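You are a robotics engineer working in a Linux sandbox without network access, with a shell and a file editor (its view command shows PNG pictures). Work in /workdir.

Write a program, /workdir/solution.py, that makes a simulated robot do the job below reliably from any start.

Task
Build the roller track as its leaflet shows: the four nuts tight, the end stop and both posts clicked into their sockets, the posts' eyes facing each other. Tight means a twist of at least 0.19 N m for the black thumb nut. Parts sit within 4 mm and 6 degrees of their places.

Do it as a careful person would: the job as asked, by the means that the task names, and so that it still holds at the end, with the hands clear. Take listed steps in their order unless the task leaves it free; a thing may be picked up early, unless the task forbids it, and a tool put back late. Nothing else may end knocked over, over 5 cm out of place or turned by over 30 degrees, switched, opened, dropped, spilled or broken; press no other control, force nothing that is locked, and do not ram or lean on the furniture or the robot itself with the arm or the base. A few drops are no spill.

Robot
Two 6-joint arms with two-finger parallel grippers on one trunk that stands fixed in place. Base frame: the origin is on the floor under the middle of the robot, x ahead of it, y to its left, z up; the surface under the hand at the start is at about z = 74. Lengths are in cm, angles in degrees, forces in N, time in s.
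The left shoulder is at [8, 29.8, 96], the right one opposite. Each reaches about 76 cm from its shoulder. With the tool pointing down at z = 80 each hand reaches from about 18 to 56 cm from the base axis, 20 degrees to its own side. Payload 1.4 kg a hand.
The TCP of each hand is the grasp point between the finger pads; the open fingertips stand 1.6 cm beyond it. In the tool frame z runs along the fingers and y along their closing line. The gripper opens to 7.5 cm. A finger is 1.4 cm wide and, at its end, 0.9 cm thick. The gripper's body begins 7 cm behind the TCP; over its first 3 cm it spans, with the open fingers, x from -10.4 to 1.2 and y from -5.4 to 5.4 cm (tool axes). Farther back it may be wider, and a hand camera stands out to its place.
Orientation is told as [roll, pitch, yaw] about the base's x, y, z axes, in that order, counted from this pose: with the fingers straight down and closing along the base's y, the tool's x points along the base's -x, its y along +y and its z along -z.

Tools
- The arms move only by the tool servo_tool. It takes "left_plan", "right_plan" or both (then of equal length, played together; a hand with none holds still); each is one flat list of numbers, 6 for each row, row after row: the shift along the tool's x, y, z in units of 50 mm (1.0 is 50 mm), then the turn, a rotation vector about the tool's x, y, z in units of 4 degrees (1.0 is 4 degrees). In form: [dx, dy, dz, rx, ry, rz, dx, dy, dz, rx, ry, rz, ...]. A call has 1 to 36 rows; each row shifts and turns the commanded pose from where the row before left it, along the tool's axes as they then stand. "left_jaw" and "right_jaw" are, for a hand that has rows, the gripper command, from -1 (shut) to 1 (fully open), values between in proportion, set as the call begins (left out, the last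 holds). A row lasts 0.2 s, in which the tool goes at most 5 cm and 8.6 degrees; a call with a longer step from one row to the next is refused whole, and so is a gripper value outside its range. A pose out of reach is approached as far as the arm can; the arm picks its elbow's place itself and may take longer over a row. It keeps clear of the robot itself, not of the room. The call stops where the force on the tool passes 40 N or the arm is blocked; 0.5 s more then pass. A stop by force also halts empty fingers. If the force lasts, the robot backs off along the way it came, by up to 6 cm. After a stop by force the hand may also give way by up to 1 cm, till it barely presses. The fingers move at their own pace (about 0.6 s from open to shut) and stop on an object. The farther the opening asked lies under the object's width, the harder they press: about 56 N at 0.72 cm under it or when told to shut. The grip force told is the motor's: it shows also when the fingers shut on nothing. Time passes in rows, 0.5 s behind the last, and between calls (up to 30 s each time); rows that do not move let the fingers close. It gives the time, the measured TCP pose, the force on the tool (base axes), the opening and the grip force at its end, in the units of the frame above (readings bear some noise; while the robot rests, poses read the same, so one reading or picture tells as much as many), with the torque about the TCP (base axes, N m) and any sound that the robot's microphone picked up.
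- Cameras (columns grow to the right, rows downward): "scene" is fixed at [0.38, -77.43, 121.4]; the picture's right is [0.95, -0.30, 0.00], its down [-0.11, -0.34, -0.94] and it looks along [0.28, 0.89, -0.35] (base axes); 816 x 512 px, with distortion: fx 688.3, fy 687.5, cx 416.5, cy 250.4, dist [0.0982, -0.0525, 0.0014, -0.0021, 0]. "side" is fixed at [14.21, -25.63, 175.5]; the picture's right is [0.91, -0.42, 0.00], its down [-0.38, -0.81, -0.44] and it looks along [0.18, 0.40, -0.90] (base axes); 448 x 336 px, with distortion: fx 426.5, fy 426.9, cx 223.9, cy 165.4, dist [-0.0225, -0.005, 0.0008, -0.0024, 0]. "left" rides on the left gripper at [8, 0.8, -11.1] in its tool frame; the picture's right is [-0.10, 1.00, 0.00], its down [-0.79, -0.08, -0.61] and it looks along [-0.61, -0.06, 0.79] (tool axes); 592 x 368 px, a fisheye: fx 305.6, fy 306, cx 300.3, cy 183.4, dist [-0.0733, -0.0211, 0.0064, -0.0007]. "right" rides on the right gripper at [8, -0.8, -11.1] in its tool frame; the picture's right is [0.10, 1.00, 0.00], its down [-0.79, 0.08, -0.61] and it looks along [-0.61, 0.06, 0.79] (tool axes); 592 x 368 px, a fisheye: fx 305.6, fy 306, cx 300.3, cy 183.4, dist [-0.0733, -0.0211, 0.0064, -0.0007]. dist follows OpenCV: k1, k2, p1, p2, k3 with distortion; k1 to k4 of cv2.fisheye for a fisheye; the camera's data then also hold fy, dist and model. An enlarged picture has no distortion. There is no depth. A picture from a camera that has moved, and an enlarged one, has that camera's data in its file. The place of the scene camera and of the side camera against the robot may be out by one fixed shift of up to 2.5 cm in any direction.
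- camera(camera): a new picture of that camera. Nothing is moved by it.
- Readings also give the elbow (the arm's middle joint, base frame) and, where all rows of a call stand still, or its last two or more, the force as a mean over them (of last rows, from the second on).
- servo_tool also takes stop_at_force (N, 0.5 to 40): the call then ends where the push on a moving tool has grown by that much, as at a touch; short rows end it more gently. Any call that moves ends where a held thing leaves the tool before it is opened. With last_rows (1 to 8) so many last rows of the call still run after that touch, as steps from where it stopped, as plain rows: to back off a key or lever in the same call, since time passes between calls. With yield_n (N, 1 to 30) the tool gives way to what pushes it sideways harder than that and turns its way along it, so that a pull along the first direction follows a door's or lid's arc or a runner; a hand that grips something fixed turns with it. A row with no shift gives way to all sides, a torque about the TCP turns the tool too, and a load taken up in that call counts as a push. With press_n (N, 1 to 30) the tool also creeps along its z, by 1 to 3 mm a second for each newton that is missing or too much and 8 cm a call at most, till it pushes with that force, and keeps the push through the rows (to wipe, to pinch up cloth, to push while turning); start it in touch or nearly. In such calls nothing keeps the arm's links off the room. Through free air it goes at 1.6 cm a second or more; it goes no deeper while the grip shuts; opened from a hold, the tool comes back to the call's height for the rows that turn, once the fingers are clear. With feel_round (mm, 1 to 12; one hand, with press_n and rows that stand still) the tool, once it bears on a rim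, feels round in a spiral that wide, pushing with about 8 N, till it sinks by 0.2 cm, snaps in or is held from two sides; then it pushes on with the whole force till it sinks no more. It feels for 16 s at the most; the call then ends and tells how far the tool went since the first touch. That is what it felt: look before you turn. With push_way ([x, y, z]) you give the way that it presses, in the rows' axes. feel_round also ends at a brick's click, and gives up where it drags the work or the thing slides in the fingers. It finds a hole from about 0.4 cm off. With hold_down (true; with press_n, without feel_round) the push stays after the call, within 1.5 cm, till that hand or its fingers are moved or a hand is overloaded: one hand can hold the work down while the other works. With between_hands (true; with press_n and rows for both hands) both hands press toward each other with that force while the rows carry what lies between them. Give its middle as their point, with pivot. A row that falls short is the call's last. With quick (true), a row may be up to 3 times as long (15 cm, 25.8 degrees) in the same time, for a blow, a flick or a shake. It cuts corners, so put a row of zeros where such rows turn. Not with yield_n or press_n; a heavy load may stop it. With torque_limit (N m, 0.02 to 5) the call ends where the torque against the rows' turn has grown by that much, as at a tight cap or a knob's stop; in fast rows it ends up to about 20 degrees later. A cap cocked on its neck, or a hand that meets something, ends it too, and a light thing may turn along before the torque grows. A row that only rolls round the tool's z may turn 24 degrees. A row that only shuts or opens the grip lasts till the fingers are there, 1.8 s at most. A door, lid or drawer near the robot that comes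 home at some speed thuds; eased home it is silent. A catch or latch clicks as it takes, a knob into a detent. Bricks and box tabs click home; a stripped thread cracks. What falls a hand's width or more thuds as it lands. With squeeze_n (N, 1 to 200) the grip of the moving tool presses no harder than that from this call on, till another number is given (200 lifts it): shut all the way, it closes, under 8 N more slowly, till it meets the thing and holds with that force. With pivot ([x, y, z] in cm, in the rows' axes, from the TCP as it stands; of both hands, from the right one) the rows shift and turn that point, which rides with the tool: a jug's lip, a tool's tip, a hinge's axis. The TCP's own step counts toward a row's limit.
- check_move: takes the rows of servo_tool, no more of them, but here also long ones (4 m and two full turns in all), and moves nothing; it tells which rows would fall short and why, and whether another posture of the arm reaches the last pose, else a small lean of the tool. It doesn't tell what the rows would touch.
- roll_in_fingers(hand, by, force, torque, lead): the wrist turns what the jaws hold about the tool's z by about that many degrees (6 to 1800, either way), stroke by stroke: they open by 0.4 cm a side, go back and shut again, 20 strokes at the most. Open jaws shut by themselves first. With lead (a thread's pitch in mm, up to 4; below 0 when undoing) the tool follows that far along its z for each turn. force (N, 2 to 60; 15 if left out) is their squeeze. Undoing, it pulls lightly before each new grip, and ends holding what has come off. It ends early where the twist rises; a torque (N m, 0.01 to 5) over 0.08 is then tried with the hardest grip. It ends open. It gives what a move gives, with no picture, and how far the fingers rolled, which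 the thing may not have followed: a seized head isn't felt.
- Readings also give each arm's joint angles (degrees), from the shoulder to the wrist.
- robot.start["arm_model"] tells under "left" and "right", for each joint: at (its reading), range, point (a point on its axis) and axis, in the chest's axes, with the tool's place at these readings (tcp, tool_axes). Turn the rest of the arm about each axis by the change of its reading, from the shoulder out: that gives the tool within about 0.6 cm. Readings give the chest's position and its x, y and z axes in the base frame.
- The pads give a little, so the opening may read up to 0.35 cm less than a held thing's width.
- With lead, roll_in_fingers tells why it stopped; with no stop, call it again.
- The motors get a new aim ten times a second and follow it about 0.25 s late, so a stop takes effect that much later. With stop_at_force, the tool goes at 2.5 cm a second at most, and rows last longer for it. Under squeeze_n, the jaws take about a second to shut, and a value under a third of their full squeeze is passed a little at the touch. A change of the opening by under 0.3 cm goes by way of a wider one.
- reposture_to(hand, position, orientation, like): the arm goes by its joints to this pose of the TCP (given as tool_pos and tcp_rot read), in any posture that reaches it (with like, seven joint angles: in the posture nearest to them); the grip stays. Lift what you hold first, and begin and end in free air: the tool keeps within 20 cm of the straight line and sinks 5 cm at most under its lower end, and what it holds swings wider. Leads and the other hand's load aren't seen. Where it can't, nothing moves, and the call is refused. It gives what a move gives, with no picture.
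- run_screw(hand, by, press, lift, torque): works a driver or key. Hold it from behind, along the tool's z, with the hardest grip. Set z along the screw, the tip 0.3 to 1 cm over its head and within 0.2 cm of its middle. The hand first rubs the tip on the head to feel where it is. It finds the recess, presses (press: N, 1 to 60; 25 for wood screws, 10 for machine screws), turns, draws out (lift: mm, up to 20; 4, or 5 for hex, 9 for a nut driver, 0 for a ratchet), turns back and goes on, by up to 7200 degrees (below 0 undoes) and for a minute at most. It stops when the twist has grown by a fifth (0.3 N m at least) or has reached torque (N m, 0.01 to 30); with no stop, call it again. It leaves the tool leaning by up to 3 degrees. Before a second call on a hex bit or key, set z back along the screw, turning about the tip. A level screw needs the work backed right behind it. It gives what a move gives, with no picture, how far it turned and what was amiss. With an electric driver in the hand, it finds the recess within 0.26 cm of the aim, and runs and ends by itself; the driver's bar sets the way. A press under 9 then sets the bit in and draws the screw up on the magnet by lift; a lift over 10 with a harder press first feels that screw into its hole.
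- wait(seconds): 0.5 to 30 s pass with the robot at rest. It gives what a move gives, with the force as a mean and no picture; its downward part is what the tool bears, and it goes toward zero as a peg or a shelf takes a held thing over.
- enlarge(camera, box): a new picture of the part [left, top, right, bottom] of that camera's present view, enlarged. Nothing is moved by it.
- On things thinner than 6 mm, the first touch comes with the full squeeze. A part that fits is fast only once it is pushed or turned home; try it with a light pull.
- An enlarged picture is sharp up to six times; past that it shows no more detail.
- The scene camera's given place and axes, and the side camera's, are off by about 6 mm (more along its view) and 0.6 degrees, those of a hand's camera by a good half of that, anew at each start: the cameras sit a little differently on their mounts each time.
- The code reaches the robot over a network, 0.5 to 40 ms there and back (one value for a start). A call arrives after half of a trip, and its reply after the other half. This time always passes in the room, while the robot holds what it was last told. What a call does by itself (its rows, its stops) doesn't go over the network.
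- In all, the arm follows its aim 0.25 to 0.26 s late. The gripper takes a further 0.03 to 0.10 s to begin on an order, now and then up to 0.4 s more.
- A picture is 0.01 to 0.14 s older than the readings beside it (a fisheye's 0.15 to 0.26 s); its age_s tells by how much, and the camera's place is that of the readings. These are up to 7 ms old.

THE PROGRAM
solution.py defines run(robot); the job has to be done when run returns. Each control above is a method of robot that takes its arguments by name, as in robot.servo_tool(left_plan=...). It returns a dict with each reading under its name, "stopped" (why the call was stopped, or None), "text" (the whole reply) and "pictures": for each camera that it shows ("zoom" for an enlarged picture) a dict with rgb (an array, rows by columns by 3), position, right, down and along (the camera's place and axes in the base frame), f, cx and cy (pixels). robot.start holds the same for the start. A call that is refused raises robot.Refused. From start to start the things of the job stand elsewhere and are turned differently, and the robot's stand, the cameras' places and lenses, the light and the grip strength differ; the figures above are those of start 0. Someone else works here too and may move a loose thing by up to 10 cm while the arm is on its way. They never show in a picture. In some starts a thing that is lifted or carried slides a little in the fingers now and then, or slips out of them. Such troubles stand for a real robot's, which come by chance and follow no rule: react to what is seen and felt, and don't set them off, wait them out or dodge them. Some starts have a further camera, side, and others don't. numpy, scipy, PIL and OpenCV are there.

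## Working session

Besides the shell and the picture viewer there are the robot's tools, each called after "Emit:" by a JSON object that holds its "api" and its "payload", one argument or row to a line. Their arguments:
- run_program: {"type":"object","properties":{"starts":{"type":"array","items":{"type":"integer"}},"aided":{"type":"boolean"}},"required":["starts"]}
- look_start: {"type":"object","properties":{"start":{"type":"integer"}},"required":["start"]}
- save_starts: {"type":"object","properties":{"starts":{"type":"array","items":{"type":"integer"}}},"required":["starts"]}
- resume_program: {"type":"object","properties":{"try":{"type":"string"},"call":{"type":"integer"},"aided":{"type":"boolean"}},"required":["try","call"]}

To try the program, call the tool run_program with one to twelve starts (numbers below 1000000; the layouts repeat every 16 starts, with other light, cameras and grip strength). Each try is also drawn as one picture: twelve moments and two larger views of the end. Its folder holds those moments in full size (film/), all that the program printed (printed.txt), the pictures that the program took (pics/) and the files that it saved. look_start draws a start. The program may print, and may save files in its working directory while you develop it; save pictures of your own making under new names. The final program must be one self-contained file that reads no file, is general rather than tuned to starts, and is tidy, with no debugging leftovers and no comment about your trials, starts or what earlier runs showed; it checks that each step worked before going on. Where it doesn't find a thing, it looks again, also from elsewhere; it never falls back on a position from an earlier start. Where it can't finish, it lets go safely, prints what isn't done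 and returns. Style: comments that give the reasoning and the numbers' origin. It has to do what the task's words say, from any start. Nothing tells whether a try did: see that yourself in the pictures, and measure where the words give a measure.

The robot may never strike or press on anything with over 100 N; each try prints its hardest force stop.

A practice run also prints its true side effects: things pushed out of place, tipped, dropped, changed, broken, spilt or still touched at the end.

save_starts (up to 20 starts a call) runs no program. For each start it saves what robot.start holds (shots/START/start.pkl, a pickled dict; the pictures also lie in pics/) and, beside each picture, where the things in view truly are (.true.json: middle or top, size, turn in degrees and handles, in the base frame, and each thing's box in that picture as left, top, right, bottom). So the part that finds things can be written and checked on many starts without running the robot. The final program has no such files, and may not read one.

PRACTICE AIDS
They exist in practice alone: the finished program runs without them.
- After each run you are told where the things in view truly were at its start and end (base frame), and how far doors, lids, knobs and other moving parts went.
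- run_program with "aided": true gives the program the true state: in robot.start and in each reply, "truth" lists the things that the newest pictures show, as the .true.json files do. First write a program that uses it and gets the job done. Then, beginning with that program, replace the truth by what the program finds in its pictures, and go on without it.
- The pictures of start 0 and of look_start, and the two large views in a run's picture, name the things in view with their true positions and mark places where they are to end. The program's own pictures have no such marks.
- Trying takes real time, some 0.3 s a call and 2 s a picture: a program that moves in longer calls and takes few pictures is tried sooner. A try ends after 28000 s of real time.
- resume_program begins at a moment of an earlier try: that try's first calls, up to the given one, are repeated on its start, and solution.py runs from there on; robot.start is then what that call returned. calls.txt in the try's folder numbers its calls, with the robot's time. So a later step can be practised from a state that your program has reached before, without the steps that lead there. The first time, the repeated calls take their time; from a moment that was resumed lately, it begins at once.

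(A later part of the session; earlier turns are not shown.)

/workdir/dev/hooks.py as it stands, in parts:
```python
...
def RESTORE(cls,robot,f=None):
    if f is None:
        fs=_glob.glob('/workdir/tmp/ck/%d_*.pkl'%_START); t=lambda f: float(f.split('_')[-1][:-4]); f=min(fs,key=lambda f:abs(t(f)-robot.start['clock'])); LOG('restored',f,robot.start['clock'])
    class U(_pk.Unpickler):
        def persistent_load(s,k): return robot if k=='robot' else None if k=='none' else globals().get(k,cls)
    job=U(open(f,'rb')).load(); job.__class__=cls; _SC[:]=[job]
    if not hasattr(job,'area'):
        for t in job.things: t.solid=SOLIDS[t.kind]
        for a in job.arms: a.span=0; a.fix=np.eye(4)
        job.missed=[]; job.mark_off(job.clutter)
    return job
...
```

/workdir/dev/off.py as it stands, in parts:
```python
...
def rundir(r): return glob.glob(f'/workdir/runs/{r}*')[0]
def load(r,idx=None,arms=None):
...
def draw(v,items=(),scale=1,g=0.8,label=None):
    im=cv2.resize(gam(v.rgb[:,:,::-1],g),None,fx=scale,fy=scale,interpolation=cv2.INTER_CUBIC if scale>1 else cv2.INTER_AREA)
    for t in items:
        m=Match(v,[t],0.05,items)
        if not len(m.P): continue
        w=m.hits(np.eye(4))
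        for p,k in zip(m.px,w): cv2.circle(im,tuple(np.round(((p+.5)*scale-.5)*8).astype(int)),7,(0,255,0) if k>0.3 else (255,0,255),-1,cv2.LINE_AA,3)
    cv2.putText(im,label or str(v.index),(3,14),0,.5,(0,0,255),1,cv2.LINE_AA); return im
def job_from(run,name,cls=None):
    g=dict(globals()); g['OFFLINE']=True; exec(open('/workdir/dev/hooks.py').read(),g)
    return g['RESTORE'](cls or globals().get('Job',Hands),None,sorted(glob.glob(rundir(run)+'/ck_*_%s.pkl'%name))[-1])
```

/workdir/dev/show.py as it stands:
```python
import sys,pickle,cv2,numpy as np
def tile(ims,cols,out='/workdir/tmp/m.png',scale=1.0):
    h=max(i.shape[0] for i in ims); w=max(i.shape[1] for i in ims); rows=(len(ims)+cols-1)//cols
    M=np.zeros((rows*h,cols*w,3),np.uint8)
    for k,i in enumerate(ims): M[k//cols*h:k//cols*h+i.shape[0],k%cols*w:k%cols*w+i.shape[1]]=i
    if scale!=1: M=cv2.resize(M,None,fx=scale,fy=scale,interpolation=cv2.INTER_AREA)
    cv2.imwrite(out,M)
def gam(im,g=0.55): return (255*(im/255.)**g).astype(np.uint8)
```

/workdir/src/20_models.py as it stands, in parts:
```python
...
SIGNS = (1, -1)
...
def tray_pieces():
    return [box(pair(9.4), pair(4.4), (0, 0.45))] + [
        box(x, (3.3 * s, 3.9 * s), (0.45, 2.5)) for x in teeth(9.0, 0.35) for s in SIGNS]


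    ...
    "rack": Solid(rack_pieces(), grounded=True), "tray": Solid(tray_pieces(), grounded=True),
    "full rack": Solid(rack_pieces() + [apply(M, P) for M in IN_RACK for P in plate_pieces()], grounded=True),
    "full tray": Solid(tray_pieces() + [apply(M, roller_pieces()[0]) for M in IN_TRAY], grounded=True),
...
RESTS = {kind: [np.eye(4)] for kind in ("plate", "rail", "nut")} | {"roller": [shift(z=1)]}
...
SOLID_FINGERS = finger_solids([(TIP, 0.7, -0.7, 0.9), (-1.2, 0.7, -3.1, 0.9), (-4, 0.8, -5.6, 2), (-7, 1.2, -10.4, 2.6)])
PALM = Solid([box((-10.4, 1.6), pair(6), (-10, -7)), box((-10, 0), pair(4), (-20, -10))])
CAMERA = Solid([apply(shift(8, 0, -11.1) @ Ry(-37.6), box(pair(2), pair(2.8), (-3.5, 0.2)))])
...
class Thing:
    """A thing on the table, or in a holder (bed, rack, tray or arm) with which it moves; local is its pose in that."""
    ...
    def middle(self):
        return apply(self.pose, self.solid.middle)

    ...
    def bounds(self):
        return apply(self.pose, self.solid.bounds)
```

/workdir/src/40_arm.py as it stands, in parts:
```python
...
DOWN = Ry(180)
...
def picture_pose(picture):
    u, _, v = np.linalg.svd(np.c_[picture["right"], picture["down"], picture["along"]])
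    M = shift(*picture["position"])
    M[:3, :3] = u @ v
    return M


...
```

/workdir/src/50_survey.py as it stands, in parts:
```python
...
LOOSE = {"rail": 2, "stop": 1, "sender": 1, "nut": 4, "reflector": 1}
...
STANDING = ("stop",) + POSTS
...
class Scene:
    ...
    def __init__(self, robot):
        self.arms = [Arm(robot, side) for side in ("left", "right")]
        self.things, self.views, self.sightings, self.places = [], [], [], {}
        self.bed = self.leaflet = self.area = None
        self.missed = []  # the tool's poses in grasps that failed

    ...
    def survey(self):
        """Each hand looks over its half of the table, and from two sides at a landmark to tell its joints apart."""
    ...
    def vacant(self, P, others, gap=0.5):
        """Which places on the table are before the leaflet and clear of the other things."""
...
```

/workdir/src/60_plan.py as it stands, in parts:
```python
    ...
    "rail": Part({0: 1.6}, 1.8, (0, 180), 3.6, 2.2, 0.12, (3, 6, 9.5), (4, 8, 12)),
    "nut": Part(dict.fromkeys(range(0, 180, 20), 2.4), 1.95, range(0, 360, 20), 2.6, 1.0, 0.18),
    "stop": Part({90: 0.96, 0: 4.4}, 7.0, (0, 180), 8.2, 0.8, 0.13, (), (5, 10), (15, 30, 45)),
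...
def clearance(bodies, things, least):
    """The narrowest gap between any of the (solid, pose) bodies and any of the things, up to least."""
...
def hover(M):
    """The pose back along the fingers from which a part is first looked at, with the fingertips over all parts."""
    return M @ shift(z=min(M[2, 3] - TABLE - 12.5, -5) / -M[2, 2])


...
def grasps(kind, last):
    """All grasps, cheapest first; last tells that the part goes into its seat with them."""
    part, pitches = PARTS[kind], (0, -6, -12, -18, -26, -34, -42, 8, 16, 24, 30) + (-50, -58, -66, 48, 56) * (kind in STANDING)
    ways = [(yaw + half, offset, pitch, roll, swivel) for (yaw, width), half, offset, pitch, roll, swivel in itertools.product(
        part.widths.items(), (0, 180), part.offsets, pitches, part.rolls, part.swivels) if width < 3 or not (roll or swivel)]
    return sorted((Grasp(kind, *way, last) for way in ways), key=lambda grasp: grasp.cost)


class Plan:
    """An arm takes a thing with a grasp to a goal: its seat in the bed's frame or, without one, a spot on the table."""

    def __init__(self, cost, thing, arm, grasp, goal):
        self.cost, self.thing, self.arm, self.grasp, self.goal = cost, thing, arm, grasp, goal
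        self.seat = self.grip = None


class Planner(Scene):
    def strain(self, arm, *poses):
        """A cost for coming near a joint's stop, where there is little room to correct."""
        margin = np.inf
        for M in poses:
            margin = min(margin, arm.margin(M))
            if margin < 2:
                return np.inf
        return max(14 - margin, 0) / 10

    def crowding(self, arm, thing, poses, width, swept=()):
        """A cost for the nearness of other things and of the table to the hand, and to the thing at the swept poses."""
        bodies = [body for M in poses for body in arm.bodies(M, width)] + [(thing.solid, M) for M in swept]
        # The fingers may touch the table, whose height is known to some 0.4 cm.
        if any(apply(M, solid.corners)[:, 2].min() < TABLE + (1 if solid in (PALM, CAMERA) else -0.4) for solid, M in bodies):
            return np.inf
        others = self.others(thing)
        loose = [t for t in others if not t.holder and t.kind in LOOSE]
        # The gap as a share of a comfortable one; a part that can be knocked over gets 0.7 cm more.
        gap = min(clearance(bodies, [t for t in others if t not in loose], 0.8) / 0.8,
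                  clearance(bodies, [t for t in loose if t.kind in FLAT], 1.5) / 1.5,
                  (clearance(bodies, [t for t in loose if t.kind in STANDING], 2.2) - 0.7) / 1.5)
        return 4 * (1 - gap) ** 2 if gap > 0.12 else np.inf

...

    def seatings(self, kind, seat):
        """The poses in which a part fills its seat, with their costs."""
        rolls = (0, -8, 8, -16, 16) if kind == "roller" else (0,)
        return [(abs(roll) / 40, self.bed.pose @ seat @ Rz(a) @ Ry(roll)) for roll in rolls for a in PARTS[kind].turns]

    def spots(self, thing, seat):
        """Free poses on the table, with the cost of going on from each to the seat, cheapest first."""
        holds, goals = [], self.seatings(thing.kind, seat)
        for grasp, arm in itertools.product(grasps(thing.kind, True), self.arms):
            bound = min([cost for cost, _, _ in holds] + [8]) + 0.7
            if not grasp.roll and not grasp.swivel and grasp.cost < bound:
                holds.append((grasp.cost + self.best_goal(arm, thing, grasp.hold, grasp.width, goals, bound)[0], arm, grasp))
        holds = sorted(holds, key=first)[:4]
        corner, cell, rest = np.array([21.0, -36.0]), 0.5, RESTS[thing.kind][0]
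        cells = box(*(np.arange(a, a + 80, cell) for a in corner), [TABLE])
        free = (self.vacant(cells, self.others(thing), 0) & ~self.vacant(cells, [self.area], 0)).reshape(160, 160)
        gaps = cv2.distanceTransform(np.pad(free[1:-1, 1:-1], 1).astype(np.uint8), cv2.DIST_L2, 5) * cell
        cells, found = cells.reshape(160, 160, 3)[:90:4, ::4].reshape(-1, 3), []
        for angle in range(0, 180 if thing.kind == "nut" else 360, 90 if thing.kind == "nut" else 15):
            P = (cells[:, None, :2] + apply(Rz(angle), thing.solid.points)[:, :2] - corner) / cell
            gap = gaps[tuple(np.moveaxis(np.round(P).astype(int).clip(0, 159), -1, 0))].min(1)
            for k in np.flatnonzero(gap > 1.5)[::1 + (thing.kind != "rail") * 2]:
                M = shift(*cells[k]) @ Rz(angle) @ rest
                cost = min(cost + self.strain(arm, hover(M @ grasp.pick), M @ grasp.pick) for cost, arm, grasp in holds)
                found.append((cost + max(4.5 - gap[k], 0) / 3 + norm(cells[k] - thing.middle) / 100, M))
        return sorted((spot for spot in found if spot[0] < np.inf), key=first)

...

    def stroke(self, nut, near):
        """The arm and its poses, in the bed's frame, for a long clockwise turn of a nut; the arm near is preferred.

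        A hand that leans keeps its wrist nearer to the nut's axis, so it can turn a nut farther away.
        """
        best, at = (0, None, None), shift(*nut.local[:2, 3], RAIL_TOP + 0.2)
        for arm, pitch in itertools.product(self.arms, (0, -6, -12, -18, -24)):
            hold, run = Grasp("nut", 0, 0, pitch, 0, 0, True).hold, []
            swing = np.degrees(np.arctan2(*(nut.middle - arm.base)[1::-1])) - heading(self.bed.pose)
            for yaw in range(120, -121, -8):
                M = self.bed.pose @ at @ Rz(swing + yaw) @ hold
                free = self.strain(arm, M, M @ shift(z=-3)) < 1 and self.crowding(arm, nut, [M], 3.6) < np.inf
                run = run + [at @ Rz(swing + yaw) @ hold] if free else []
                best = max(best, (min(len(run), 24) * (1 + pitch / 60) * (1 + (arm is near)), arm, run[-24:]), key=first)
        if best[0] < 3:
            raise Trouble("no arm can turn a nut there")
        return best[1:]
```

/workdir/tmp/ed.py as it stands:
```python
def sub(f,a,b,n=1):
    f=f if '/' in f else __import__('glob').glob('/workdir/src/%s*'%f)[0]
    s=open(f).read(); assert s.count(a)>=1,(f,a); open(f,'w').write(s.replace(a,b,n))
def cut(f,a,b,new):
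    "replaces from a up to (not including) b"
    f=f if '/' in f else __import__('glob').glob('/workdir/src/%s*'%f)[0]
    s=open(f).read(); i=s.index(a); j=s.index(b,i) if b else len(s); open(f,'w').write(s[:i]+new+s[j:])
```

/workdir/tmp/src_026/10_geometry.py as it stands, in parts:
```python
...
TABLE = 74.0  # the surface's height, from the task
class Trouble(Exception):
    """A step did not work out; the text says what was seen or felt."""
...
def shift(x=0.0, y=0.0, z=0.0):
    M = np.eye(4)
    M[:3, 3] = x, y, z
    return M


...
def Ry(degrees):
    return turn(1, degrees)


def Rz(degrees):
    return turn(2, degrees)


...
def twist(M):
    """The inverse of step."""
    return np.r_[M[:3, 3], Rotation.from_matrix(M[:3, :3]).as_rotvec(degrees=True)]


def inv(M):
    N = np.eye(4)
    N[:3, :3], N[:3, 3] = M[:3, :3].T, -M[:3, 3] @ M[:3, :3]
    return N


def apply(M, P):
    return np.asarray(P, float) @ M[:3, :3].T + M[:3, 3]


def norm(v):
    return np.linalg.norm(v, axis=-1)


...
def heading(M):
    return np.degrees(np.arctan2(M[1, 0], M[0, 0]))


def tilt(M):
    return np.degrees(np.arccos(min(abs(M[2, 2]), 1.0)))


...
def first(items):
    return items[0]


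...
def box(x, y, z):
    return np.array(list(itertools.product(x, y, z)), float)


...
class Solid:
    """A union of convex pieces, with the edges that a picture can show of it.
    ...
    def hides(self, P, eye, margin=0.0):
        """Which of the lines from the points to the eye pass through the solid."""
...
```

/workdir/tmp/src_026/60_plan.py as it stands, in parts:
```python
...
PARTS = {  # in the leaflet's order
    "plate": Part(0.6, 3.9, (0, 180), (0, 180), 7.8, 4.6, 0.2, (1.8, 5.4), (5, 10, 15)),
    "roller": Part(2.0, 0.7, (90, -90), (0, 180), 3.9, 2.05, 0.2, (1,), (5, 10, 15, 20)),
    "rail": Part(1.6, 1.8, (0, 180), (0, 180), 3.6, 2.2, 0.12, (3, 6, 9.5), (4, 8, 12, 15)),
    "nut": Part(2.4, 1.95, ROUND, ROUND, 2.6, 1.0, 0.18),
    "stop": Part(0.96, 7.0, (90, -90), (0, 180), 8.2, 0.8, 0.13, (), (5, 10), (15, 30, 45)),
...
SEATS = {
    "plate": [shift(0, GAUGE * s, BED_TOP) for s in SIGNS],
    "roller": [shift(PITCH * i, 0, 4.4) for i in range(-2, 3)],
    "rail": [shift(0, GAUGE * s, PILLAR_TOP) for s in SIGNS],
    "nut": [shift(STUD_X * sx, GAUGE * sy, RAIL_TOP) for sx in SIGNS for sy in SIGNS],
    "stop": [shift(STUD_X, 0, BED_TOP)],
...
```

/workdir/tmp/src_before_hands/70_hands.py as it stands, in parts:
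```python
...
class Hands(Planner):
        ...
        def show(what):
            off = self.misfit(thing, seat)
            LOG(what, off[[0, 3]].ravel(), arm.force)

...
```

```bash
cd /workdir; PYTHONPATH=tmp python3 - <<'E'
from ed import *
sub('60','''range(0, 360, 20), 2.6, 1.0, 0.18),''','''range(0, 360, 20), 2.6, 1.0, 0.18, (), (6, 12)),''')
sub('60','''    part, pitches = PARTS[kind], (0, -6, -12, -18, -26, -34, -42, 8, 16, 24, 30) + (-50, -58, -66, 48, 56) * (kind in STANDING)
''','''    part, pitches = PARTS[kind], (0, -6, -12, -18, -26, -34, -42, 6, 12, 18, 24, 30) + (-50, -58, -66, 48, 56) * (kind in STANDING)
''')
cut('60','''class Plan:''','''    def strain(''','''class Plan:
    """An arm takes a thing with a grasp to a goal: its seat in the bed's frame or, without one, a spot on the table.

    With no grasp it hooks the thing, the tool at hook in the thing's frame, and drags it there. bodies is the room
    that all this takes.
    """

    def __init__(self, cost, thing, arm, grasp, goal, bodies=(), hook=None):
        self.cost, self.thing, self.arm, self.grasp, self.goal = cost, thing, arm, grasp, goal
        self.bodies, self.hook, self.seat, self.grip = list(bodies), hook, None, None


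CLEARING = 3.5  # the cost of first moving a small part out of the way


def tightness(bodies, things):
    """A cost for the gap to things of one sort, by its share of a comfortable one. Loose things are less well known."""
    need, extra = (0.8, 0) if things[0].holder or things[0].kind not in LOOSE else (1.5, things[0].kind in STANDING)
    share = (clearance(bodies, things, need + extra) - extra) / need
    return 4 * (1 - share) ** 2 if share > 0.12 else np.inf


def approach(arm, M, width, depth):
    """The hand's bodies on the last depth cm of its way to M."""
    return [body for back in (0, 2, 5, 8) if back <= depth for body in arm.bodies(M @ shift(z=-back), width)]


class Planner(Scene):
''')
cut('60','''    def crowding(''','''    def seatings(''','''    def crowding(self, bodies, thing):
        """A cost for the nearness of the table and of the other things to these bodies."""
        # The fingers may touch the table, whose height is known to some 0.4 cm.
        if any(apply(M, solid.corners)[:, 2].min() < TABLE + (1 if solid in (PALM, CAMERA) else -0.4) for solid, M in bodies):
            return np.inf
        others = self.others(thing)
        loose = [t for t in others if not t.holder and t.kind in LOOSE]
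        cost = tightness(bodies, [t for t in others if t not in loose])
        for t in loose if cost < np.inf else ():
            cost += min(tightness(bodies, [t]), np.inf if t.kind == "rail" or t in self.stuck else CLEARING)
        return cost

    def reaching(self, arm, thing, grasp):
        M = thing.pose @ grasp.pick
        return approach(arm, M, grasp.opening, 8) + [(thing.solid, M @ inv(grasp.hold))] * bool(grasp.swivel)

    def room(self, arm, thing, grasp):
        """A cost for what is in the way of a grasp or hides the thing just before it, and for its having failed."""
        M = thing.pose @ grasp.pick
        if thing.kind == "plate" and thing.holder:
            # Tilted away from the rack's middle, a plate wedges in its slot and takes the rack along.
            if (thing.local @ grasp.pick @ inv(grasp.hold))[1, 2] * np.sign(thing.local[1, 3]) > 0.1:
                return np.inf
        cost = self.crowding(self.reaching(arm, thing, grasp), thing)
        if cost < np.inf and not thing.holder:
            P, eye = apply(thing.pose, thing.solid.points[::3]), (M @ shift(z=-2) @ arm.mount)[:3, 3]
            hidden = [other.solid.hides(apply(inv(other.pose), P), apply(inv(other.pose), eye), 0.3)
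                      for other in self.others(thing) if norm(other.middle - eye) < 15 + other.solid.radius]
            share = np.any(hidden, 0).mean() if hidden else 0
            cost += 3 * share / (1.4 - share)
        return cost + 2 * sum(norm(twist(inv(F) @ M) / (1.5, 1.5, 1.5, 10, 10, 10)) < 1 for F in self.missed)

    def best_goal(self, arm, thing, hold, width, goals, bound):
        """The cheapest of the (cost, pose) goals, which come in the order of their costs, for a part that is held so."""
        part, ranked, best = PARTS[thing.kind], [], (np.inf, None)
        for cost, goal in goals:
            if cost >= bound or len(ranked) >= 25:
                break
            cost += self.strain(arm, goal @ hold, shift(z=part.clear) @ goal @ hold)
            ranked += [(cost, goal)] if cost < bound else []
        for cost, goal in sorted(ranked, key=first):
            if cost < min(best[0], bound):
                best = min(best, (cost + self.crowding(approach(arm, goal @ hold, width + 0.7, 2), thing), goal), key=first)
        return best

    def cheapest(self, thing, goals, last, bound=25.0):
        """The cheapest plan under a bound that takes a thing to one of the goals, or only lifts it; None if none does."""
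        best, known, pose, least = None, {}, thing.pose, goals[0] if goals else (0, None)
        for grasp, arm in itertools.product(grasps(thing.kind, last), self.arms):
            if grasp.cost + least[0] >= bound:
                break
            key = arm.side, grasp.hold.tobytes()
            cost = grasp.cost + known.get(key, least)[0]
            if cost < bound:
                own = grasp.cost + self.strain(arm, pose @ grasp.pick, hover(pose @ grasp.pick))
                if goals and own + least[0] < bound and key not in known:
                    known[key] = self.best_goal(arm, thing, grasp.hold, grasp.width, goals, bound)
                cost = own + known.get(key, least)[0]
            if cost < bound:
                cost += self.room(arm, thing, grasp)
            if cost < bound:
                best, bound = Plan(cost, thing, arm, grasp, known.get(key, least)[1]), cost - 0.3
        if best and goals:
            best.bodies = self.reaching(best.arm, thing, best.grasp)
            best.bodies += approach(best.arm, best.goal @ best.grasp.hold, best.grasp.width + 0.7, 2)
        return best

''')
cut('60','''    def spots(''','''    def stroke(''','''    def spots(self, thing, seat, shunned=()):
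        """Free poses on the table clear of some bodies, with the cost of going on to the seat, cheapest first."""
        holds, goals = [], self.seatings(thing.kind, seat)
        for grasp, arm in itertools.product(grasps(thing.kind, True), self.arms):
            bound = min([cost for cost, _, _ in holds] + [8]) + 0.7
            if not grasp.roll and not grasp.swivel and grasp.cost < bound:
                holds.append((grasp.cost + self.best_goal(arm, thing, grasp.hold, grasp.width, goals, bound)[0], arm, grasp))
        holds = sorted(holds, key=first)[:4]
        corner, cell, rest = np.array([20.0, -36.0]), 0.5, RESTS[thing.kind][0]
        cells = box(*(np.arange(a, a + 80, cell) for a in corner), [TABLE])
        free = self.vacant(cells, self.others(thing), 0) & ~self.vacant(cells, [self.area], 0)
        for solid, M in shunned:
            if apply(M, solid.corners)[:, 2].min() < TABLE + thing.solid.bounds[-1, 2] + 2.5:
                free &= self.vacant(cells, [Thing("body", M, solid=solid)], 1)
        gaps = cv2.distanceTransform(np.pad(free.reshape(160, 160)[1:-1, 1:-1], 1).astype(np.uint8), cv2.DIST_L2, 5) * cell
        cells, found = cells.reshape(160, 160, 3)[:96:3, ::3].reshape(-1, 3), []
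        for angle in range(0, 90 if thing.kind == "nut" else 360, 90 if thing.kind == "nut" else 15):
            P = (cells[:, None, :2] + apply(Rz(angle), thing.solid.points)[:, :2] - corner) / cell
            gap = gaps[tuple(np.moveaxis(np.round(P).astype(int).clip(0, 159), -1, 0))].min(1)
            for k in np.flatnonzero(gap > 1.4)[::3 if thing.kind in STANDING else 1]:
                M = shift(*cells[k]) @ Rz(angle) @ rest
                cost = min(cost + self.strain(arm, hover(M @ grasp.pick), M @ grasp.pick) for cost, arm, grasp in holds)
                found.append((min(cost, 6) + max(5 - gap[k], 0) / 3 + norm(cells[k] - thing.middle) / 100, M))
        return sorted(found, key=first)

    def plan(self, things, seat, relays):
        """The best way to fill a seat with one of the things: at once or, if that is hard, by way of a free spot.

        Each relay so far makes another less welcome. A roller would not lie still on the table, nor a plate stand.
        """
        best = None
        for thing in things:
            if not best or best.cost > 2:
                best = self.cheapest(thing, self.seatings(thing.kind, seat), True, best.cost - 1 if best else 25) or best
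        if best:
            best.seat = inv(self.bed.pose) @ best.goal
        if not best or best.cost > 3 + 2 * relays and things[0].kind in LOOSE:
            for thing in things:
                spots = self.spots(thing, seat)
                best = spots and self.cheapest(thing, spots, False, best.cost - 0.5 - relays if best else 25) or best
        for rail in things:
            if rail.kind == "rail" and (not best or best.cost > 5):
                best = self.raking(rail, best.cost if best else 30) or best
        return best

    def next_move(self, things, seat, relays):
        """The plan for a seat or, if small parts are in its way, the one that stands the first of them aside."""
        plan, shunned, seen = self.plan(things, seat, relays), [], []
        while plan:
            seen.append(plan.thing)
            blockers = [t for t in self.others(plan.thing) if not t.holder and t.kind in LOOSE
                        and tightness(plan.bodies, [t]) > CLEARING]
            if not blockers:
                return plan
            thing, shunned = blockers[0], shunned + plan.bodies
            spots = thing not in seen and self.spots(thing, SEATS[thing.kind][0], shunned)
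            plan = spots and self.cheapest(thing, spots, False)
            if not plan:
                self.stuck.append(thing)
                return self.next_move(things, seat, relays)
        raise Trouble("no grasp brings a %s to its seat" % things[0].kind)

    def hooks(self, rail, end):
        """The tool's poses in a rail's frame that put the shut fingers behind one half of it, cheapest first."""
        found, facing = [], Rz(180 * (rail.pose[0, 1] < 0))
        for arm, out, lean, spin in itertools.product(self.arms, (9, 6, 3), (10, 18, 26, 34, 42, 48), range(-110, 111, 22)):
            A = rail.pose @ shift(end * out) @ facing  # its y points away from the robot
            swing = np.degrees(np.arctan2(*(apply(A, (0, 2.5, 0)) - arm.base)[1::-1]))
            M = Rz(swing - heading(A)) @ Ry(-lean) @ Rz(spin) @ DOWN
            P = np.vstack([apply(M, finger.points) for finger in SOLID_FINGERS])
            P = P[P[:, 2] < P[:, 2].min() + 1.1]  # the fingertips go 0.2 cm over the table and 0.6 cm behind the rail
            M = A @ shift(-P[:, 0].mean(), 1.4 - P[:, 1].min(), 0.2 - P[:, 2].min()) @ M
            found.append(((lean / 35) ** 2 + 3 / out + self.strain(arm, M, hover(M)), arm, inv(rail.pose) @ M))
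        return sorted((hook for hook in found if hook[0] < np.inf), key=first)

    def raking(self, rail, bound):
        """The cheapest plan under a bound that swings an end of a far rail in, counting what it takes to lift it then.

        The rail bears on its ends, so it turns about the one that is farther from the fingers.
        """
        best, start = None, rail.pose
        for end in SIGNS:
            hooks, pivot = self.hooks(rail, end), start @ shift(-11.5 * end)
            for angle in (12, 18, 25, 33, 42) if hooks else ():
                sense = -np.sign(start[0, 1]) * end
                swept = [(rail.solid, pivot @ Rz(sense * a) @ inv(pivot) @ start) for a in np.arange(angle, 2, -4.0)]
                base, goal = self.crowding(swept, rail), swept[0][1]
                if base + hooks[0][0] < bound:
                    rail.local = goal
                    later = self.cheapest(rail, None, False, min(bound - base - hooks[0][0], 12))
                    rail.local, base = start, base + (later.cost if later else 16 - angle / 10)
                for cost, arm, hook in hooks:
                    if base + cost >= bound:
                        break
                    M, pull = start @ hook, apply(goal, hook[:3, 3]) - apply(start, hook[:3, 3])
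                    bodies = approach(arm, M, 0, 5) + [b for t in (1, 2, 3) for b in arm.bodies(shift(*pull * t / 3) @ M, 0)]
                    cost += base + self.strain(arm, shift(*pull) @ M) + self.crowding(bodies, rail)
                    if cost < bound:
                        best, bound = Plan(cost, rail, arm, None, goal, bodies + swept, hook), cost - 0.3
        return best

''')
sub('60','''self.crowding(arm, nut, [M], 3.6) < np.inf''','''self.crowding(arm.bodies(M, 3.6), nut) < CLEARING''')
sub('50','''        self.missed = []  # the tool's poses in grasps that failed''','''        self.missed, self.stuck = [], []  # the tool's poses in grasps that failed; parts that cannot be moved aside''')
sub('dev/hooks.py','''job.missed=[];''','''job.missed=[]; job.stuck=[];''')
E
cat > dev/p1.py <<'E'
from off import *
def layout(L):
    f=[f for f in sorted(glob.glob('/workdir/runs/*/ck_*survey.pkl')) if int(f.split('/')[-2].split('start')[1])%16==L%16][-1]
    return job_from(f.split('/')[-2],'survey')
def pitch(g): return np.degrees(np.arctan2(g.hold[2,0],-g.hold[2,2]))
def sim(job,show=None):
  o=''
  for kind in PARTS:
    o+=' '+kind[:3].upper()
    for seat in SEATS[kind]:
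      relays=0; job.stuck=[]
      for i in range(8):
        ts=sorted([t for t in job.things if t.kind==kind and t.holder is not job.bed],key=lambda t:norm(t.middle-job.arms[0].base))
        t0=time.time()
        try: p=job.next_move(ts,seat,relays)
        except Trouble: o+=' NONE'+str(ts[0].middle[:2].round()); show and show(job,None,kind); break
        show and show(job,p,kind)
        g=p.grasp; o+=' '+('' if p.thing.kind==kind and len(ts)<2 or p.seat is not None else p.thing.kind[:3]+':')+'%s%.1f'%(p.arm.side[0],p.cost)+('{%.0fs}'%(time.time()-t0) if time.time()-t0>12 else '')
        if not g: o+='RAKE(%.0f l%.0f a%.0f)'%(p.hook[0,3],tilt(p.hook),heading(inv(p.thing.pose)@p.goal)); p.thing.local=p.goal; continue
        H=g.hold; o+='(o%.0f p%.0f r%d s%d)'%(abs(H[0,3]),pitch(g),g.roll,g.swivel) if p.cost>3.6 or abs(g.roll)>8 else ''
        if p.seat is not None:
            p.thing.local,p.thing.holder=p.seat,job.bed
            if kind=='nut':
                a,P=job.stroke(p.thing,p.arm); o+='/%s%d'%(a.side[0],len(P)) if len(P)<24 else ''
            break
        relays+=p.thing.kind==kind; p.thing.local,p.thing.holder=p.goal,None; o+='>[%.0f,%.0f]'%tuple(p.goal[:2,3])
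  return o
if __name__=='__main__':
 for L in map(int,sys.argv[1:]):
  t0=time.time(); o=sim(layout(L)); print(L,'%.0fs'%(time.time()-t0),o,flush=True)
E
cat > dev/pall.sh <<'E'
cd /workdir/dev; (python3 p1.py 32 33 34 35 36 37 38 39 > ../tmp/a.txt 2>&1 &  python3 p1.py 40 41 42 43 44 45 46 47 > ../tmp/b.txt 2>&1; wait); cat ../tmp/a.txt ../tmp/b.txt
E
bash dev/pall.sh
```

```text
32 62s  PLA l0.0 l0.0 ROL l1.6 l2.4 l2.4 l2.5 l1.5 RAI l2.5 r3.4>[36,-4] r3.5>[36,-4] l5.3(o3 p-6 r4 s0) NUT l1.4 l0.7 l2.8 l2.3 STO l3.0 REF l0.4 SEN l0.8
33 139s  PLA l0.5 l4.6(o0 p-0 r-15 s0) ROL l1.8 l3.5 l3.4 l3.5 l3.8(o0 p-18 r-5 s0) RAI nut:r2.2{13s}>[46,8] rai:r3.7RAKE(-9 l26 a-12) rai:r2.6RAKE(-9 l34 a-12) rai:r6.0RAKE(6 l42 a12) rai:r9.5{19s}(o10 p-34 r-8 s0)>[62,-10] nut:l3.0>[38,14] rai:l2.8RAKE(9 l34 a12) l3.8(o7 p24 r-4 s0) r2.1RAKE(-6 l18 a-12) r2.9RAKE(3 l26 a12) l3.3RAKE(9 l26 a12) l3.8(o7 p24 r-4 s0) NUT l0.9 l0.0 l0.3 sto:r2.3{14s}>[48,2] r2.7>[41,10] l0.0 STO l1.4 REF l2.2>[47,10] l0.2 SEN l2.5
34 14s  PLA l0.0 l0.0 ROL l1.7 l2.6 l2.7 l2.6 l1.5 RAI l2.0 l2.0 NUT l0.2 l0.2 l0.7 l1.3 STO l1.3 REF l0.0 SEN l0.9
35 38s  PLA l0.0 l0.4 ROL l2.2 l2.5 l2.6 l2.6 l2.8 RAI l1.7 r1.2>[42,3] l0.9 NUT l1.2 l2.0 l0.6 l2.8 STO l1.1 REF l0.0 SEN l0.4
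36 49s  PLA l1.6 l5.1(o0 p-0 r-15 s0) ROL l1.9 l2.8 l3.0 l3.0 l4.4(o0 p-6 r-10 s0) RAI rai:l5.1RAKE(9 l34 a12) rai:l5.8RAKE(9 l34 a12) l7.3(o4 p-42 r0 s0) l3.2RAKE(9 l26 a12) l5.5(o7 p-34 r0 s0) NUT l0.2 l1.5 l2.6 r1.9>[35,8] l0.2 STO l1.4 REF l2.4 SEN l2.7
37 24s  PLA l0.5 l4.4(o5 p6 r-10 s0) ROL l1.6 l2.5 l3.0 l3.3 l2.6 RAI l4.5(o4 p-34 r4 s0) l17.2RAKE(-3 l48 a-18) NONE[65. 13.] NUT l0.3 l0.1 l0.0 r2.0>[40,14] l0.0 STO l1.0 REF r2.7>[48,12] l0.2 SEN l2.0
38 48s  PLA l0.0 l0.4 ROL l1.9 l3.9(o0 p-0 r-5 s0) l4.3(o0 p-0 r-10 s0) l3.7(o0 p-0 r0 s0) l3.3 RAI l4.5(o4 p-34 r4 s0) r4.1(o1 p-34 r-4 s0) NUT l0.1 r0.6 nut:r0.4{12s}>[41,-6] l0.0 r1.3>[46,3] l0.0 STO r1.0 REF r1.2>[40,-4] l0.2 SEN r0.7
39 92s  PLA l0.0 l0.0 ROL l2.5 l3.0 l4.7(o0 p6 r-5 s0) l4.3(o0 p-0 r-10 s0) l3.1 RAI r3.0 r3.5 NUT l0.4 r0.0{12s} l2.5 sen:l1.3{35s}>[54,27] l0.3 STO l1.2 REF l1.5 SEN l0.0
40 45s  PLA l0.0 l0.0 ROL ref:l0.8>[41,6] l3.8(o0 p12 r0 s0) l6.2(o0 p12 r-5 s0) sen:l1.0>[53,15] l3.0 l3.0 l4.2(o0 p12 r0 s0) RAI l1.8 l2.6 NUT l0.2 l0.1 l0.2 r0.2>[38,-9] l0.0 STO l1.5>[34,-12] l0.9 REF l0.0 SEN l0.4
41 32s  PLA l0.0 l0.5 ROL l1.8 l3.5 r3.5 r3.1 r2.4 RAI r3.4 r4.5(o0 p-18 r-12 s0) NUT r0.6 l1.3 l1.4 r2.2 STO r3.8(o0 p-6 r0 s15) REF r1.4>[35,-4] l0.2 SEN r0.6
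42 54s  PLA l0.0 l0.5 ROL l1.6 l2.5 l2.6 l2.9 r2.7 RAI l5.1(o7 p30 r0 s0) l2.4RAKE(9 l34 a12) l4.6(o7 p-34 r0 s0) NUT l1.2 l0.0 l2.5 ref:l1.1{23s}>[47,36] l1.9 STO r0.9 REF l0.0 SEN r0.7>[47,0] l0.2
43 51s  PLA l0.4 l3.0(o2 p-12 r10 s0) ROL l1.6 l3.1 r3.1 r2.7 r3.2 RAI rai:r2.7RAKE(9 l26 a12) sto:r0.5>[46,-15] r3.5 r1.8RAKE(-9 l26 a-18) r2.2 NUT r0.4 r0.2 nut:r2.1>[34,-4] l0.3 r2.5>[41,-8] l0.7 STO r1.0 REF l2.4 SEN r0.6
44 64s  PLA l0.2 l0.4 ROL l2.5 l3.1 l3.2 r2.9 l3.3 RAI r2.9 l4.2(o7 p24 r0 s0) NUT l0.2 l1.1 nut:r2.0{24s}>[44,4] l0.6 r2.6{15s}>[44,12] l0.1 STO r1.1 REF l1.3 SEN r1.0
45 25s  PLA l0.0 l0.0 ROL l1.6 l3.5 l3.7(o0 p-0 r0 s0) l4.1(o0 p6 r5 s0) l5.4(o0 p-0 r15 s0) RAI r1.2 r2.5 NUT r0.0 l1.5 r2.0 r2.2 STO r1.1 REF r1.0>[38,-9] l0.4 SEN l2.0
46 83s  PLA l0.5 l2.3(o0 p-0 r10 s0) ROL l1.8 l3.4 l3.7(o0 p-18 r0 s0) l3.8(o0 p-18 r0 s0) l3.3 RAI rai:r1.9RAKE(-9 l26 a-12) rai:r3.6RAKE(-9 l10 a-12) rai:r3.7RAKE(-9 l42 a-18) rai:r3.7RAKE(-6 l26 a-12) rai:r9.2(o10 p-26 r0 s0)>[60,-3] rai:l7.0RAKE(9 l34 a12) rai:r8.5(o10 p-18 r0 s0)>[60,-3] rai:l7.0RAKE(9 l34 a12) r7.1(o7 p-34 r0 s0) NUT l0.9 l1.1 sto:r5.7(o0 p-18 r0 s0)>[40,-14] l0.8 r6.5{13s}(o0 p-18 r12 s0)>[47,6] l0.2 STO l1.3 REF l1.2 SEN l2.0>[50,4] l0.2
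47 29s  PLA l0.0 l0.0 ROL l1.6 l2.5 l2.7 r2.9 r3.4 RAI r4.1(o0 p-18 r0 s0) r2.2 NUT l0.0 r0.0 l2.1 r3.5>[44,4] l0.1 STO r1.0 REF l2.9 SEN l1.6
```

```bash
cd /workdir/dev; grep -n "rail" ../runs/021_start32/log.txt | head -3; python3 - <<'E'
from off import *
ims=[]
for r in ('021_start32','021_start35','021_start39'):
    d=rundir(r); best=[]
    for f in glob.glob(d+'/views/*.pkl'):
        m=pickle.load(open(f,'rb'))
        if 380<m['clock']<1500 and m['things']:
            tray=[p for k,p in m['things'] if k=='tray'][0]; p=m['pic']; Q=inv(picture_pose(p))@tray; u=Q[:2,3]/Q[2,3]*p['f']+(p['cx'],p['cy'])
            if Q[2,3]>0: best.append((abs(u[0]-296)+abs(u[1]-200),int(os.path.basename(f)[:-4])))
    for _,i in sorted(best)[:2]: ims.append(draw(load(r,[i])[0],[],.8))
tile(ims,3)
E
```

```text
25:[66.7 v15] rail [(0.81, array([58.,  5.])), (0.4, array([58.,  9.])), (0.39, array([57.,  3.])), (0.27, array([50., -6.]))]
215:[389.4 v67] PLAN rail right 3.21 [50.1  -4.97 74.55] [-10.39   0.     1.86] tilt 34 0 0 [45. 28.]
218:[403.8 v68] locate rail [-0.47 -0.05 -0.23  0.61 -0.25  0.19] 0.81 323
```

View /workdir/tmp/m.png

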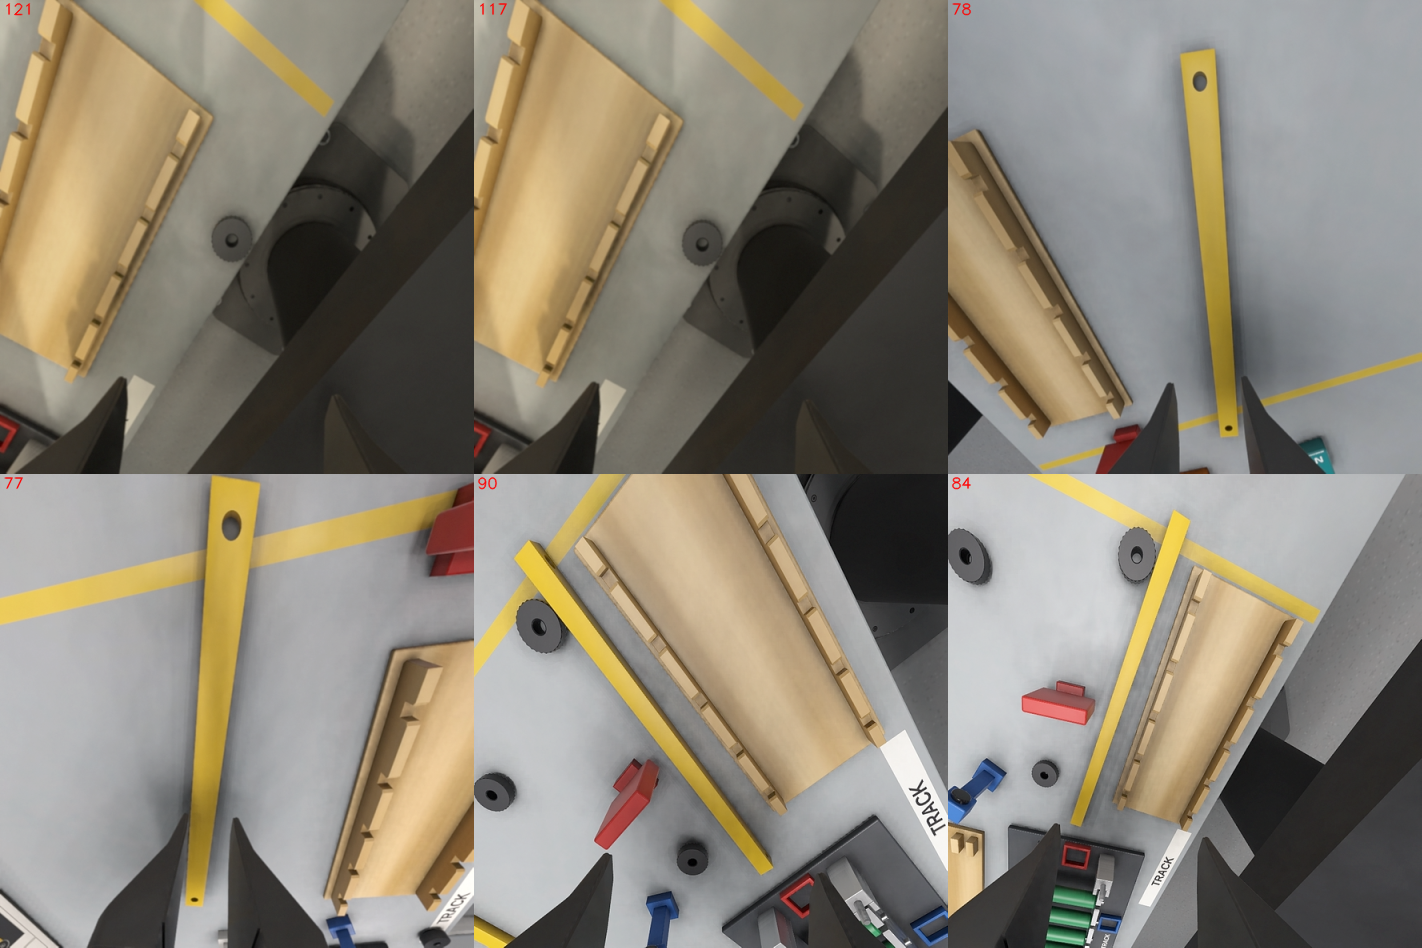

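```bash
cd /workdir; PYTHONPATH=tmp python3 - <<'E'
from ed import *
sub('20','''    "full rack": Solid(''','''    "teeth": Solid(tray_pieces()[1:]),
    "full rack": Solid(''')
sub('60','''    cost = tightness(bodies, [t for t in others if t not in loose])
''','''    cost = tightness(bodies, [t for t in others if t not in loose])
''')
sub('60','''        cost = tightness(bodies, [t for t in others if t not in loose])
''','''        firm = [Thing("teeth", t.pose) if (t.kind, thing.kind) == ("tray", "rail") else t for t in others if t not in loose]
        cost = tightness(bodies, firm)  # a rail may lie on the tray's floor
''')
cut('60','''    def spots(''','''    def next_move(''','''    def spots(self, thing, seat, shunned=()):
        """Free poses on the table clear of some bodies, with the cost of going on to the seat, cheapest first."""
        holds, goals = [], self.seatings(thing.kind, seat)
        for grasp, arm in itertools.product(grasps(thing.kind, True), self.arms):
            bound = min([cost for cost, _, _ in holds] + [8]) + 0.7
            if not grasp.roll and not grasp.swivel and grasp.cost < bound:
                holds.append((grasp.cost + self.best_goal(arm, thing, grasp.hold, grasp.width, goals, bound)[0], arm, grasp))
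        holds = sorted(holds, key=first)[:4]
        corner, cell, rest = np.array([20.0, -36.0]), 0.5, RESTS[thing.kind][0]
        cells = box(*(np.arange(a, a + 80, cell) for a in corner), [TABLE])
        free = self.vacant(cells, self.others(thing), 0) & ~self.vacant(cells, [self.area], 0)
        for solid, M in shunned:
            if apply(M, solid.corners)[:, 2].min() < TABLE + thing.solid.bounds[-1, 2] + 2.5:
                free &= self.vacant(cells, [Thing("body", M, solid=solid)], 1)
        gaps = cv2.distanceTransform(np.pad(free.reshape(160, 160)[1:-1, 1:-1], 1).astype(np.uint8), cv2.DIST_L2, 5) * cell
        cells, found = cells.reshape(160, 160, 3)[:96:3, ::3].reshape(-1, 3), []
        for angle in range(0, 360, 360 if thing.kind == "nut" else 15):
            P = (cells[:, None, :2] + apply(Rz(angle), thing.solid.points)[:, :2] - corner) / cell
            gap = gaps[tuple(np.moveaxis(np.round(P).astype(int).clip(0, 159), -1, 0))].min(1)
            found += [(max(5 - gap[k], 0) / 2 + norm(cells[k] - thing.middle) / 100, shift(*cells[k]) @ Rz(angle) @ rest)
                      for k in np.flatnonzero(gap > 1.4)[::3 if thing.kind in STANDING else 1]]
        for tray, x, angle in itertools.product(self.things, (0, -2, 2), (0, 180)):
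            if (tray.kind, thing.kind) == ("tray", "rail"):  # its floor is bare by then, and its ends are open
                M = tray.pose @ shift(x, 0, 0.45) @ Rz(angle)
                found.append((abs(x) / 10 + 2 * self.crowding([(thing.solid, M)], thing), M))
        return sorted(((cost + min([6] + [c + self.strain(arm, hover(M @ grasp.pick), M @ grasp.pick) for c, arm, grasp in holds]), M)
                       for cost, M in sorted(found, key=first)[:1200] if cost < np.inf), key=first)

    def plan(self, things, seat, relays):
        """The best way to fill a seat with one of the things: at once or, if that is hard, by way of a free spot.

        Each relay so far makes another less welcome. A roller would not lie still on the table, nor a plate stand.
        """
        best, kind = None, things[0].kind
        for thing in things:
            if not best or best.cost > 2:
                best = self.cheapest(thing, self.seatings(kind, seat), True, best.cost - 1 if best else 25) or best
        if best:
            best.seat = inv(self.bed.pose) @ best.goal
        for thing in things:
            if not best or best.seat is not None and best.cost > 3 + 2 * relays and kind in LOOSE:
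                spots = self.spots(thing, seat)
                best = spots and self.cheapest(thing, spots, False, best.cost - 0.5 - relays if best else 25) or best
        if kind == "rail" and (not best or best.cost > 5):
            best = self.raking(min(things, key=lambda rail: rail.middle[0]), seat, best.cost if best else 30) or best
        return best

''')
cut('60','''    def hooks(''','''    def stroke(''','''    def hooks(self, rail, places):
        """The tool's poses in a rail's frame that put the shut fingers to one of the places, cheapest first.

        A place is a cost and a frame on the rail's side, with its y pointing out of it. The fingertips go 0.2 cm over
        the table and 0.6 cm off the side.
        """
        found = []
        for arm, (cost, place), lean, spin in itertools.product(self.arms, places, (10, 18, 26, 34, 42, 48), range(-110, 111, 22)):
            A = rail.pose @ place
            swing = np.degrees(np.arctan2(*(apply(A, (0, 1.5, 0)) - arm.base)[1::-1]))
            M = Rz(swing - heading(A)) @ Ry(-lean) @ Rz(spin) @ DOWN
            P = np.vstack([apply(M, finger.points) for finger in SOLID_FINGERS])
            P = P[P[:, 2] < P[:, 2].min() + 1.1]
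            M = A @ shift(-P[:, 0].mean(), 0.6 - P[:, 1].min(), 0.2 - P[:, 2].min()) @ M
            found.append((cost + (lean / 35) ** 2 + self.strain(arm, M, hover(M)), arm, inv(rail.pose) @ M))
        return sorted((hook for hook in found if hook[0] < np.inf), key=first)

    def drags(self, rail):
        """The ways to drag a rail: hooks, and the poses that it goes through, the last one first.

        It bears on its ends, so pulled from behind it turns about the end that is farther from the fingers.
        """
        start, behind = rail.pose, np.sign(rail.pose[0, 1])
        for end in SIGNS:
            hooks = self.hooks(rail, [(3 / x, shift(end * x, 0.8 * behind) @ Rz(90 - 90 * behind)) for x in (9, 6, 3)])
            for angle in (12, 18, 25, 33, 42):
                yield hooks, [start @ shift(-11.5 * end) @ Rz(-behind * end * a) @ shift(11.5 * end) for a in np.arange(angle, 2, -4.0)]
            hooks = self.hooks(rail, [(2, shift(11.82 * end) @ Rz(-90 * end))])
            for way in (8, 13):
                yield hooks, [start @ shift(-end * way)]

    def raking(self, rail, seat, bound):
        """The cheapest plan under a bound that drags a far rail nearer, counting what it takes to go on from there."""
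        best, start = None, rail.pose
        relay = 0.5 + min([cost for cost, _ in self.spots(rail, seat)] + [6])
        for hooks, poses in self.drags(rail):
            swept, goal = [(rail.solid, M) for M in poses], poses[0]
            base = self.crowding(swept, rail) if hooks else np.inf
            if base < bound and base + hooks[0][0] < bound:
                rail.local, spare = goal, min(bound - base - hooks[0][0], 12)
                direct = self.cheapest(rail, self.seatings("rail", seat), True, spare)
                lift = self.cheapest(rail, None, False, (direct.cost if direct else spare) - relay)
                rail.local = start
                base += lift.cost + relay if lift else direct.cost if direct else 15 + (goal - start)[0, 3] / 2
            for cost, arm, hook in hooks:
                if base + cost >= bound:
                    break
                M, pull = start @ hook, apply(goal, hook[:3, 3]) - apply(start, hook[:3, 3])
                bodies = approach(arm, M, 0, 5) + [b for t in (1, 2, 3) for b in arm.bodies(shift(*pull * t / 3) @ M, 0)]
                cost += base + self.strain(arm, shift(*pull) @ M) + self.crowding(bodies, rail)
                if cost < bound:
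                    best, bound = Plan(cost, rail, arm, None, goal, bodies + swept, hook), cost - 0.3
        return best

''')
sub('dev/p1.py',"for kind in PARTS:","for kind in PARTS:\n    if kind in SKIPK:\n        for t,s in zip([t for t in job.things if t.kind==kind],SEATS[kind]): t.local,t.holder=s,job.bed\n        continue")
sub('dev/p1.py',"def pitch(g)","SKIPK=os.environ.get('SK','').split()\ndef pitch(g)")
E
SK="plate roller nut stop reflector sender" bash dev/pall.sh
```

```text
32 4s  RAI l2.5 r1.5>[29,-3] l2.1
33 13s  RAI rai:r4.8(o10 p-0 r12 s0)>[40,-5] l3.3 r4.2RAKE(-9 l34 a-12) r4.0(o4 p-34 r-8 s0)>[40,-5] l3.3
34 0s  RAI l2.0 l2.0
35 3s  RAI l1.7 r1.2>[42,3] l0.9
36 16s  RAI rai:l5.6(o10 p-26 r12 s0)>[42,0] l2.2 l6.0RAKE(9 l34 a18) l4.6(o10 p-26 r8 s0)>[42,-2] l2.1
37 20s  RAI rai:l2.6>[39,-3] l2.1 l16.2RAKE(-3 l48 a-18) l7.8RAKE(14 l34 a0) r3.5>[39,-3] l2.1
38 5s  RAI rai:r1.6>[28,-11] l1.9 r2.7>[28,-11] l1.9
39 4s  RAI rai:r1.0>[26,-9] l2.1 r2.8>[26,-9] l2.1
40 0s  RAI l1.0 l2.5
41 4s  RAI r3.4 r4.8(o0 p-12 r-12 s0)
42 9s  RAI rai:r3.7(o10 p12 r4 s0)>[34,-9] l2.0 l3.8RAKE(9 l34 a12) l3.2>[35,-7] l1.9
43 14s  RAI r6.2(o7 p-34 r-8 s0) r4.4RAKE(-9 l26 a-18) r3.0
44 4s  RAI r2.9 r2.9>[28,-13] l2.0
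45 0s  RAI r1.2 r2.5
46 15s  RAI l5.2(o6 p18 r-8 s0) l7.9RAKE(6 l34 a18) l4.9(o4 p-42 r0 s0)
47 5s  RAI rai:r3.5>[31,-11] l1.9 r2.2
```

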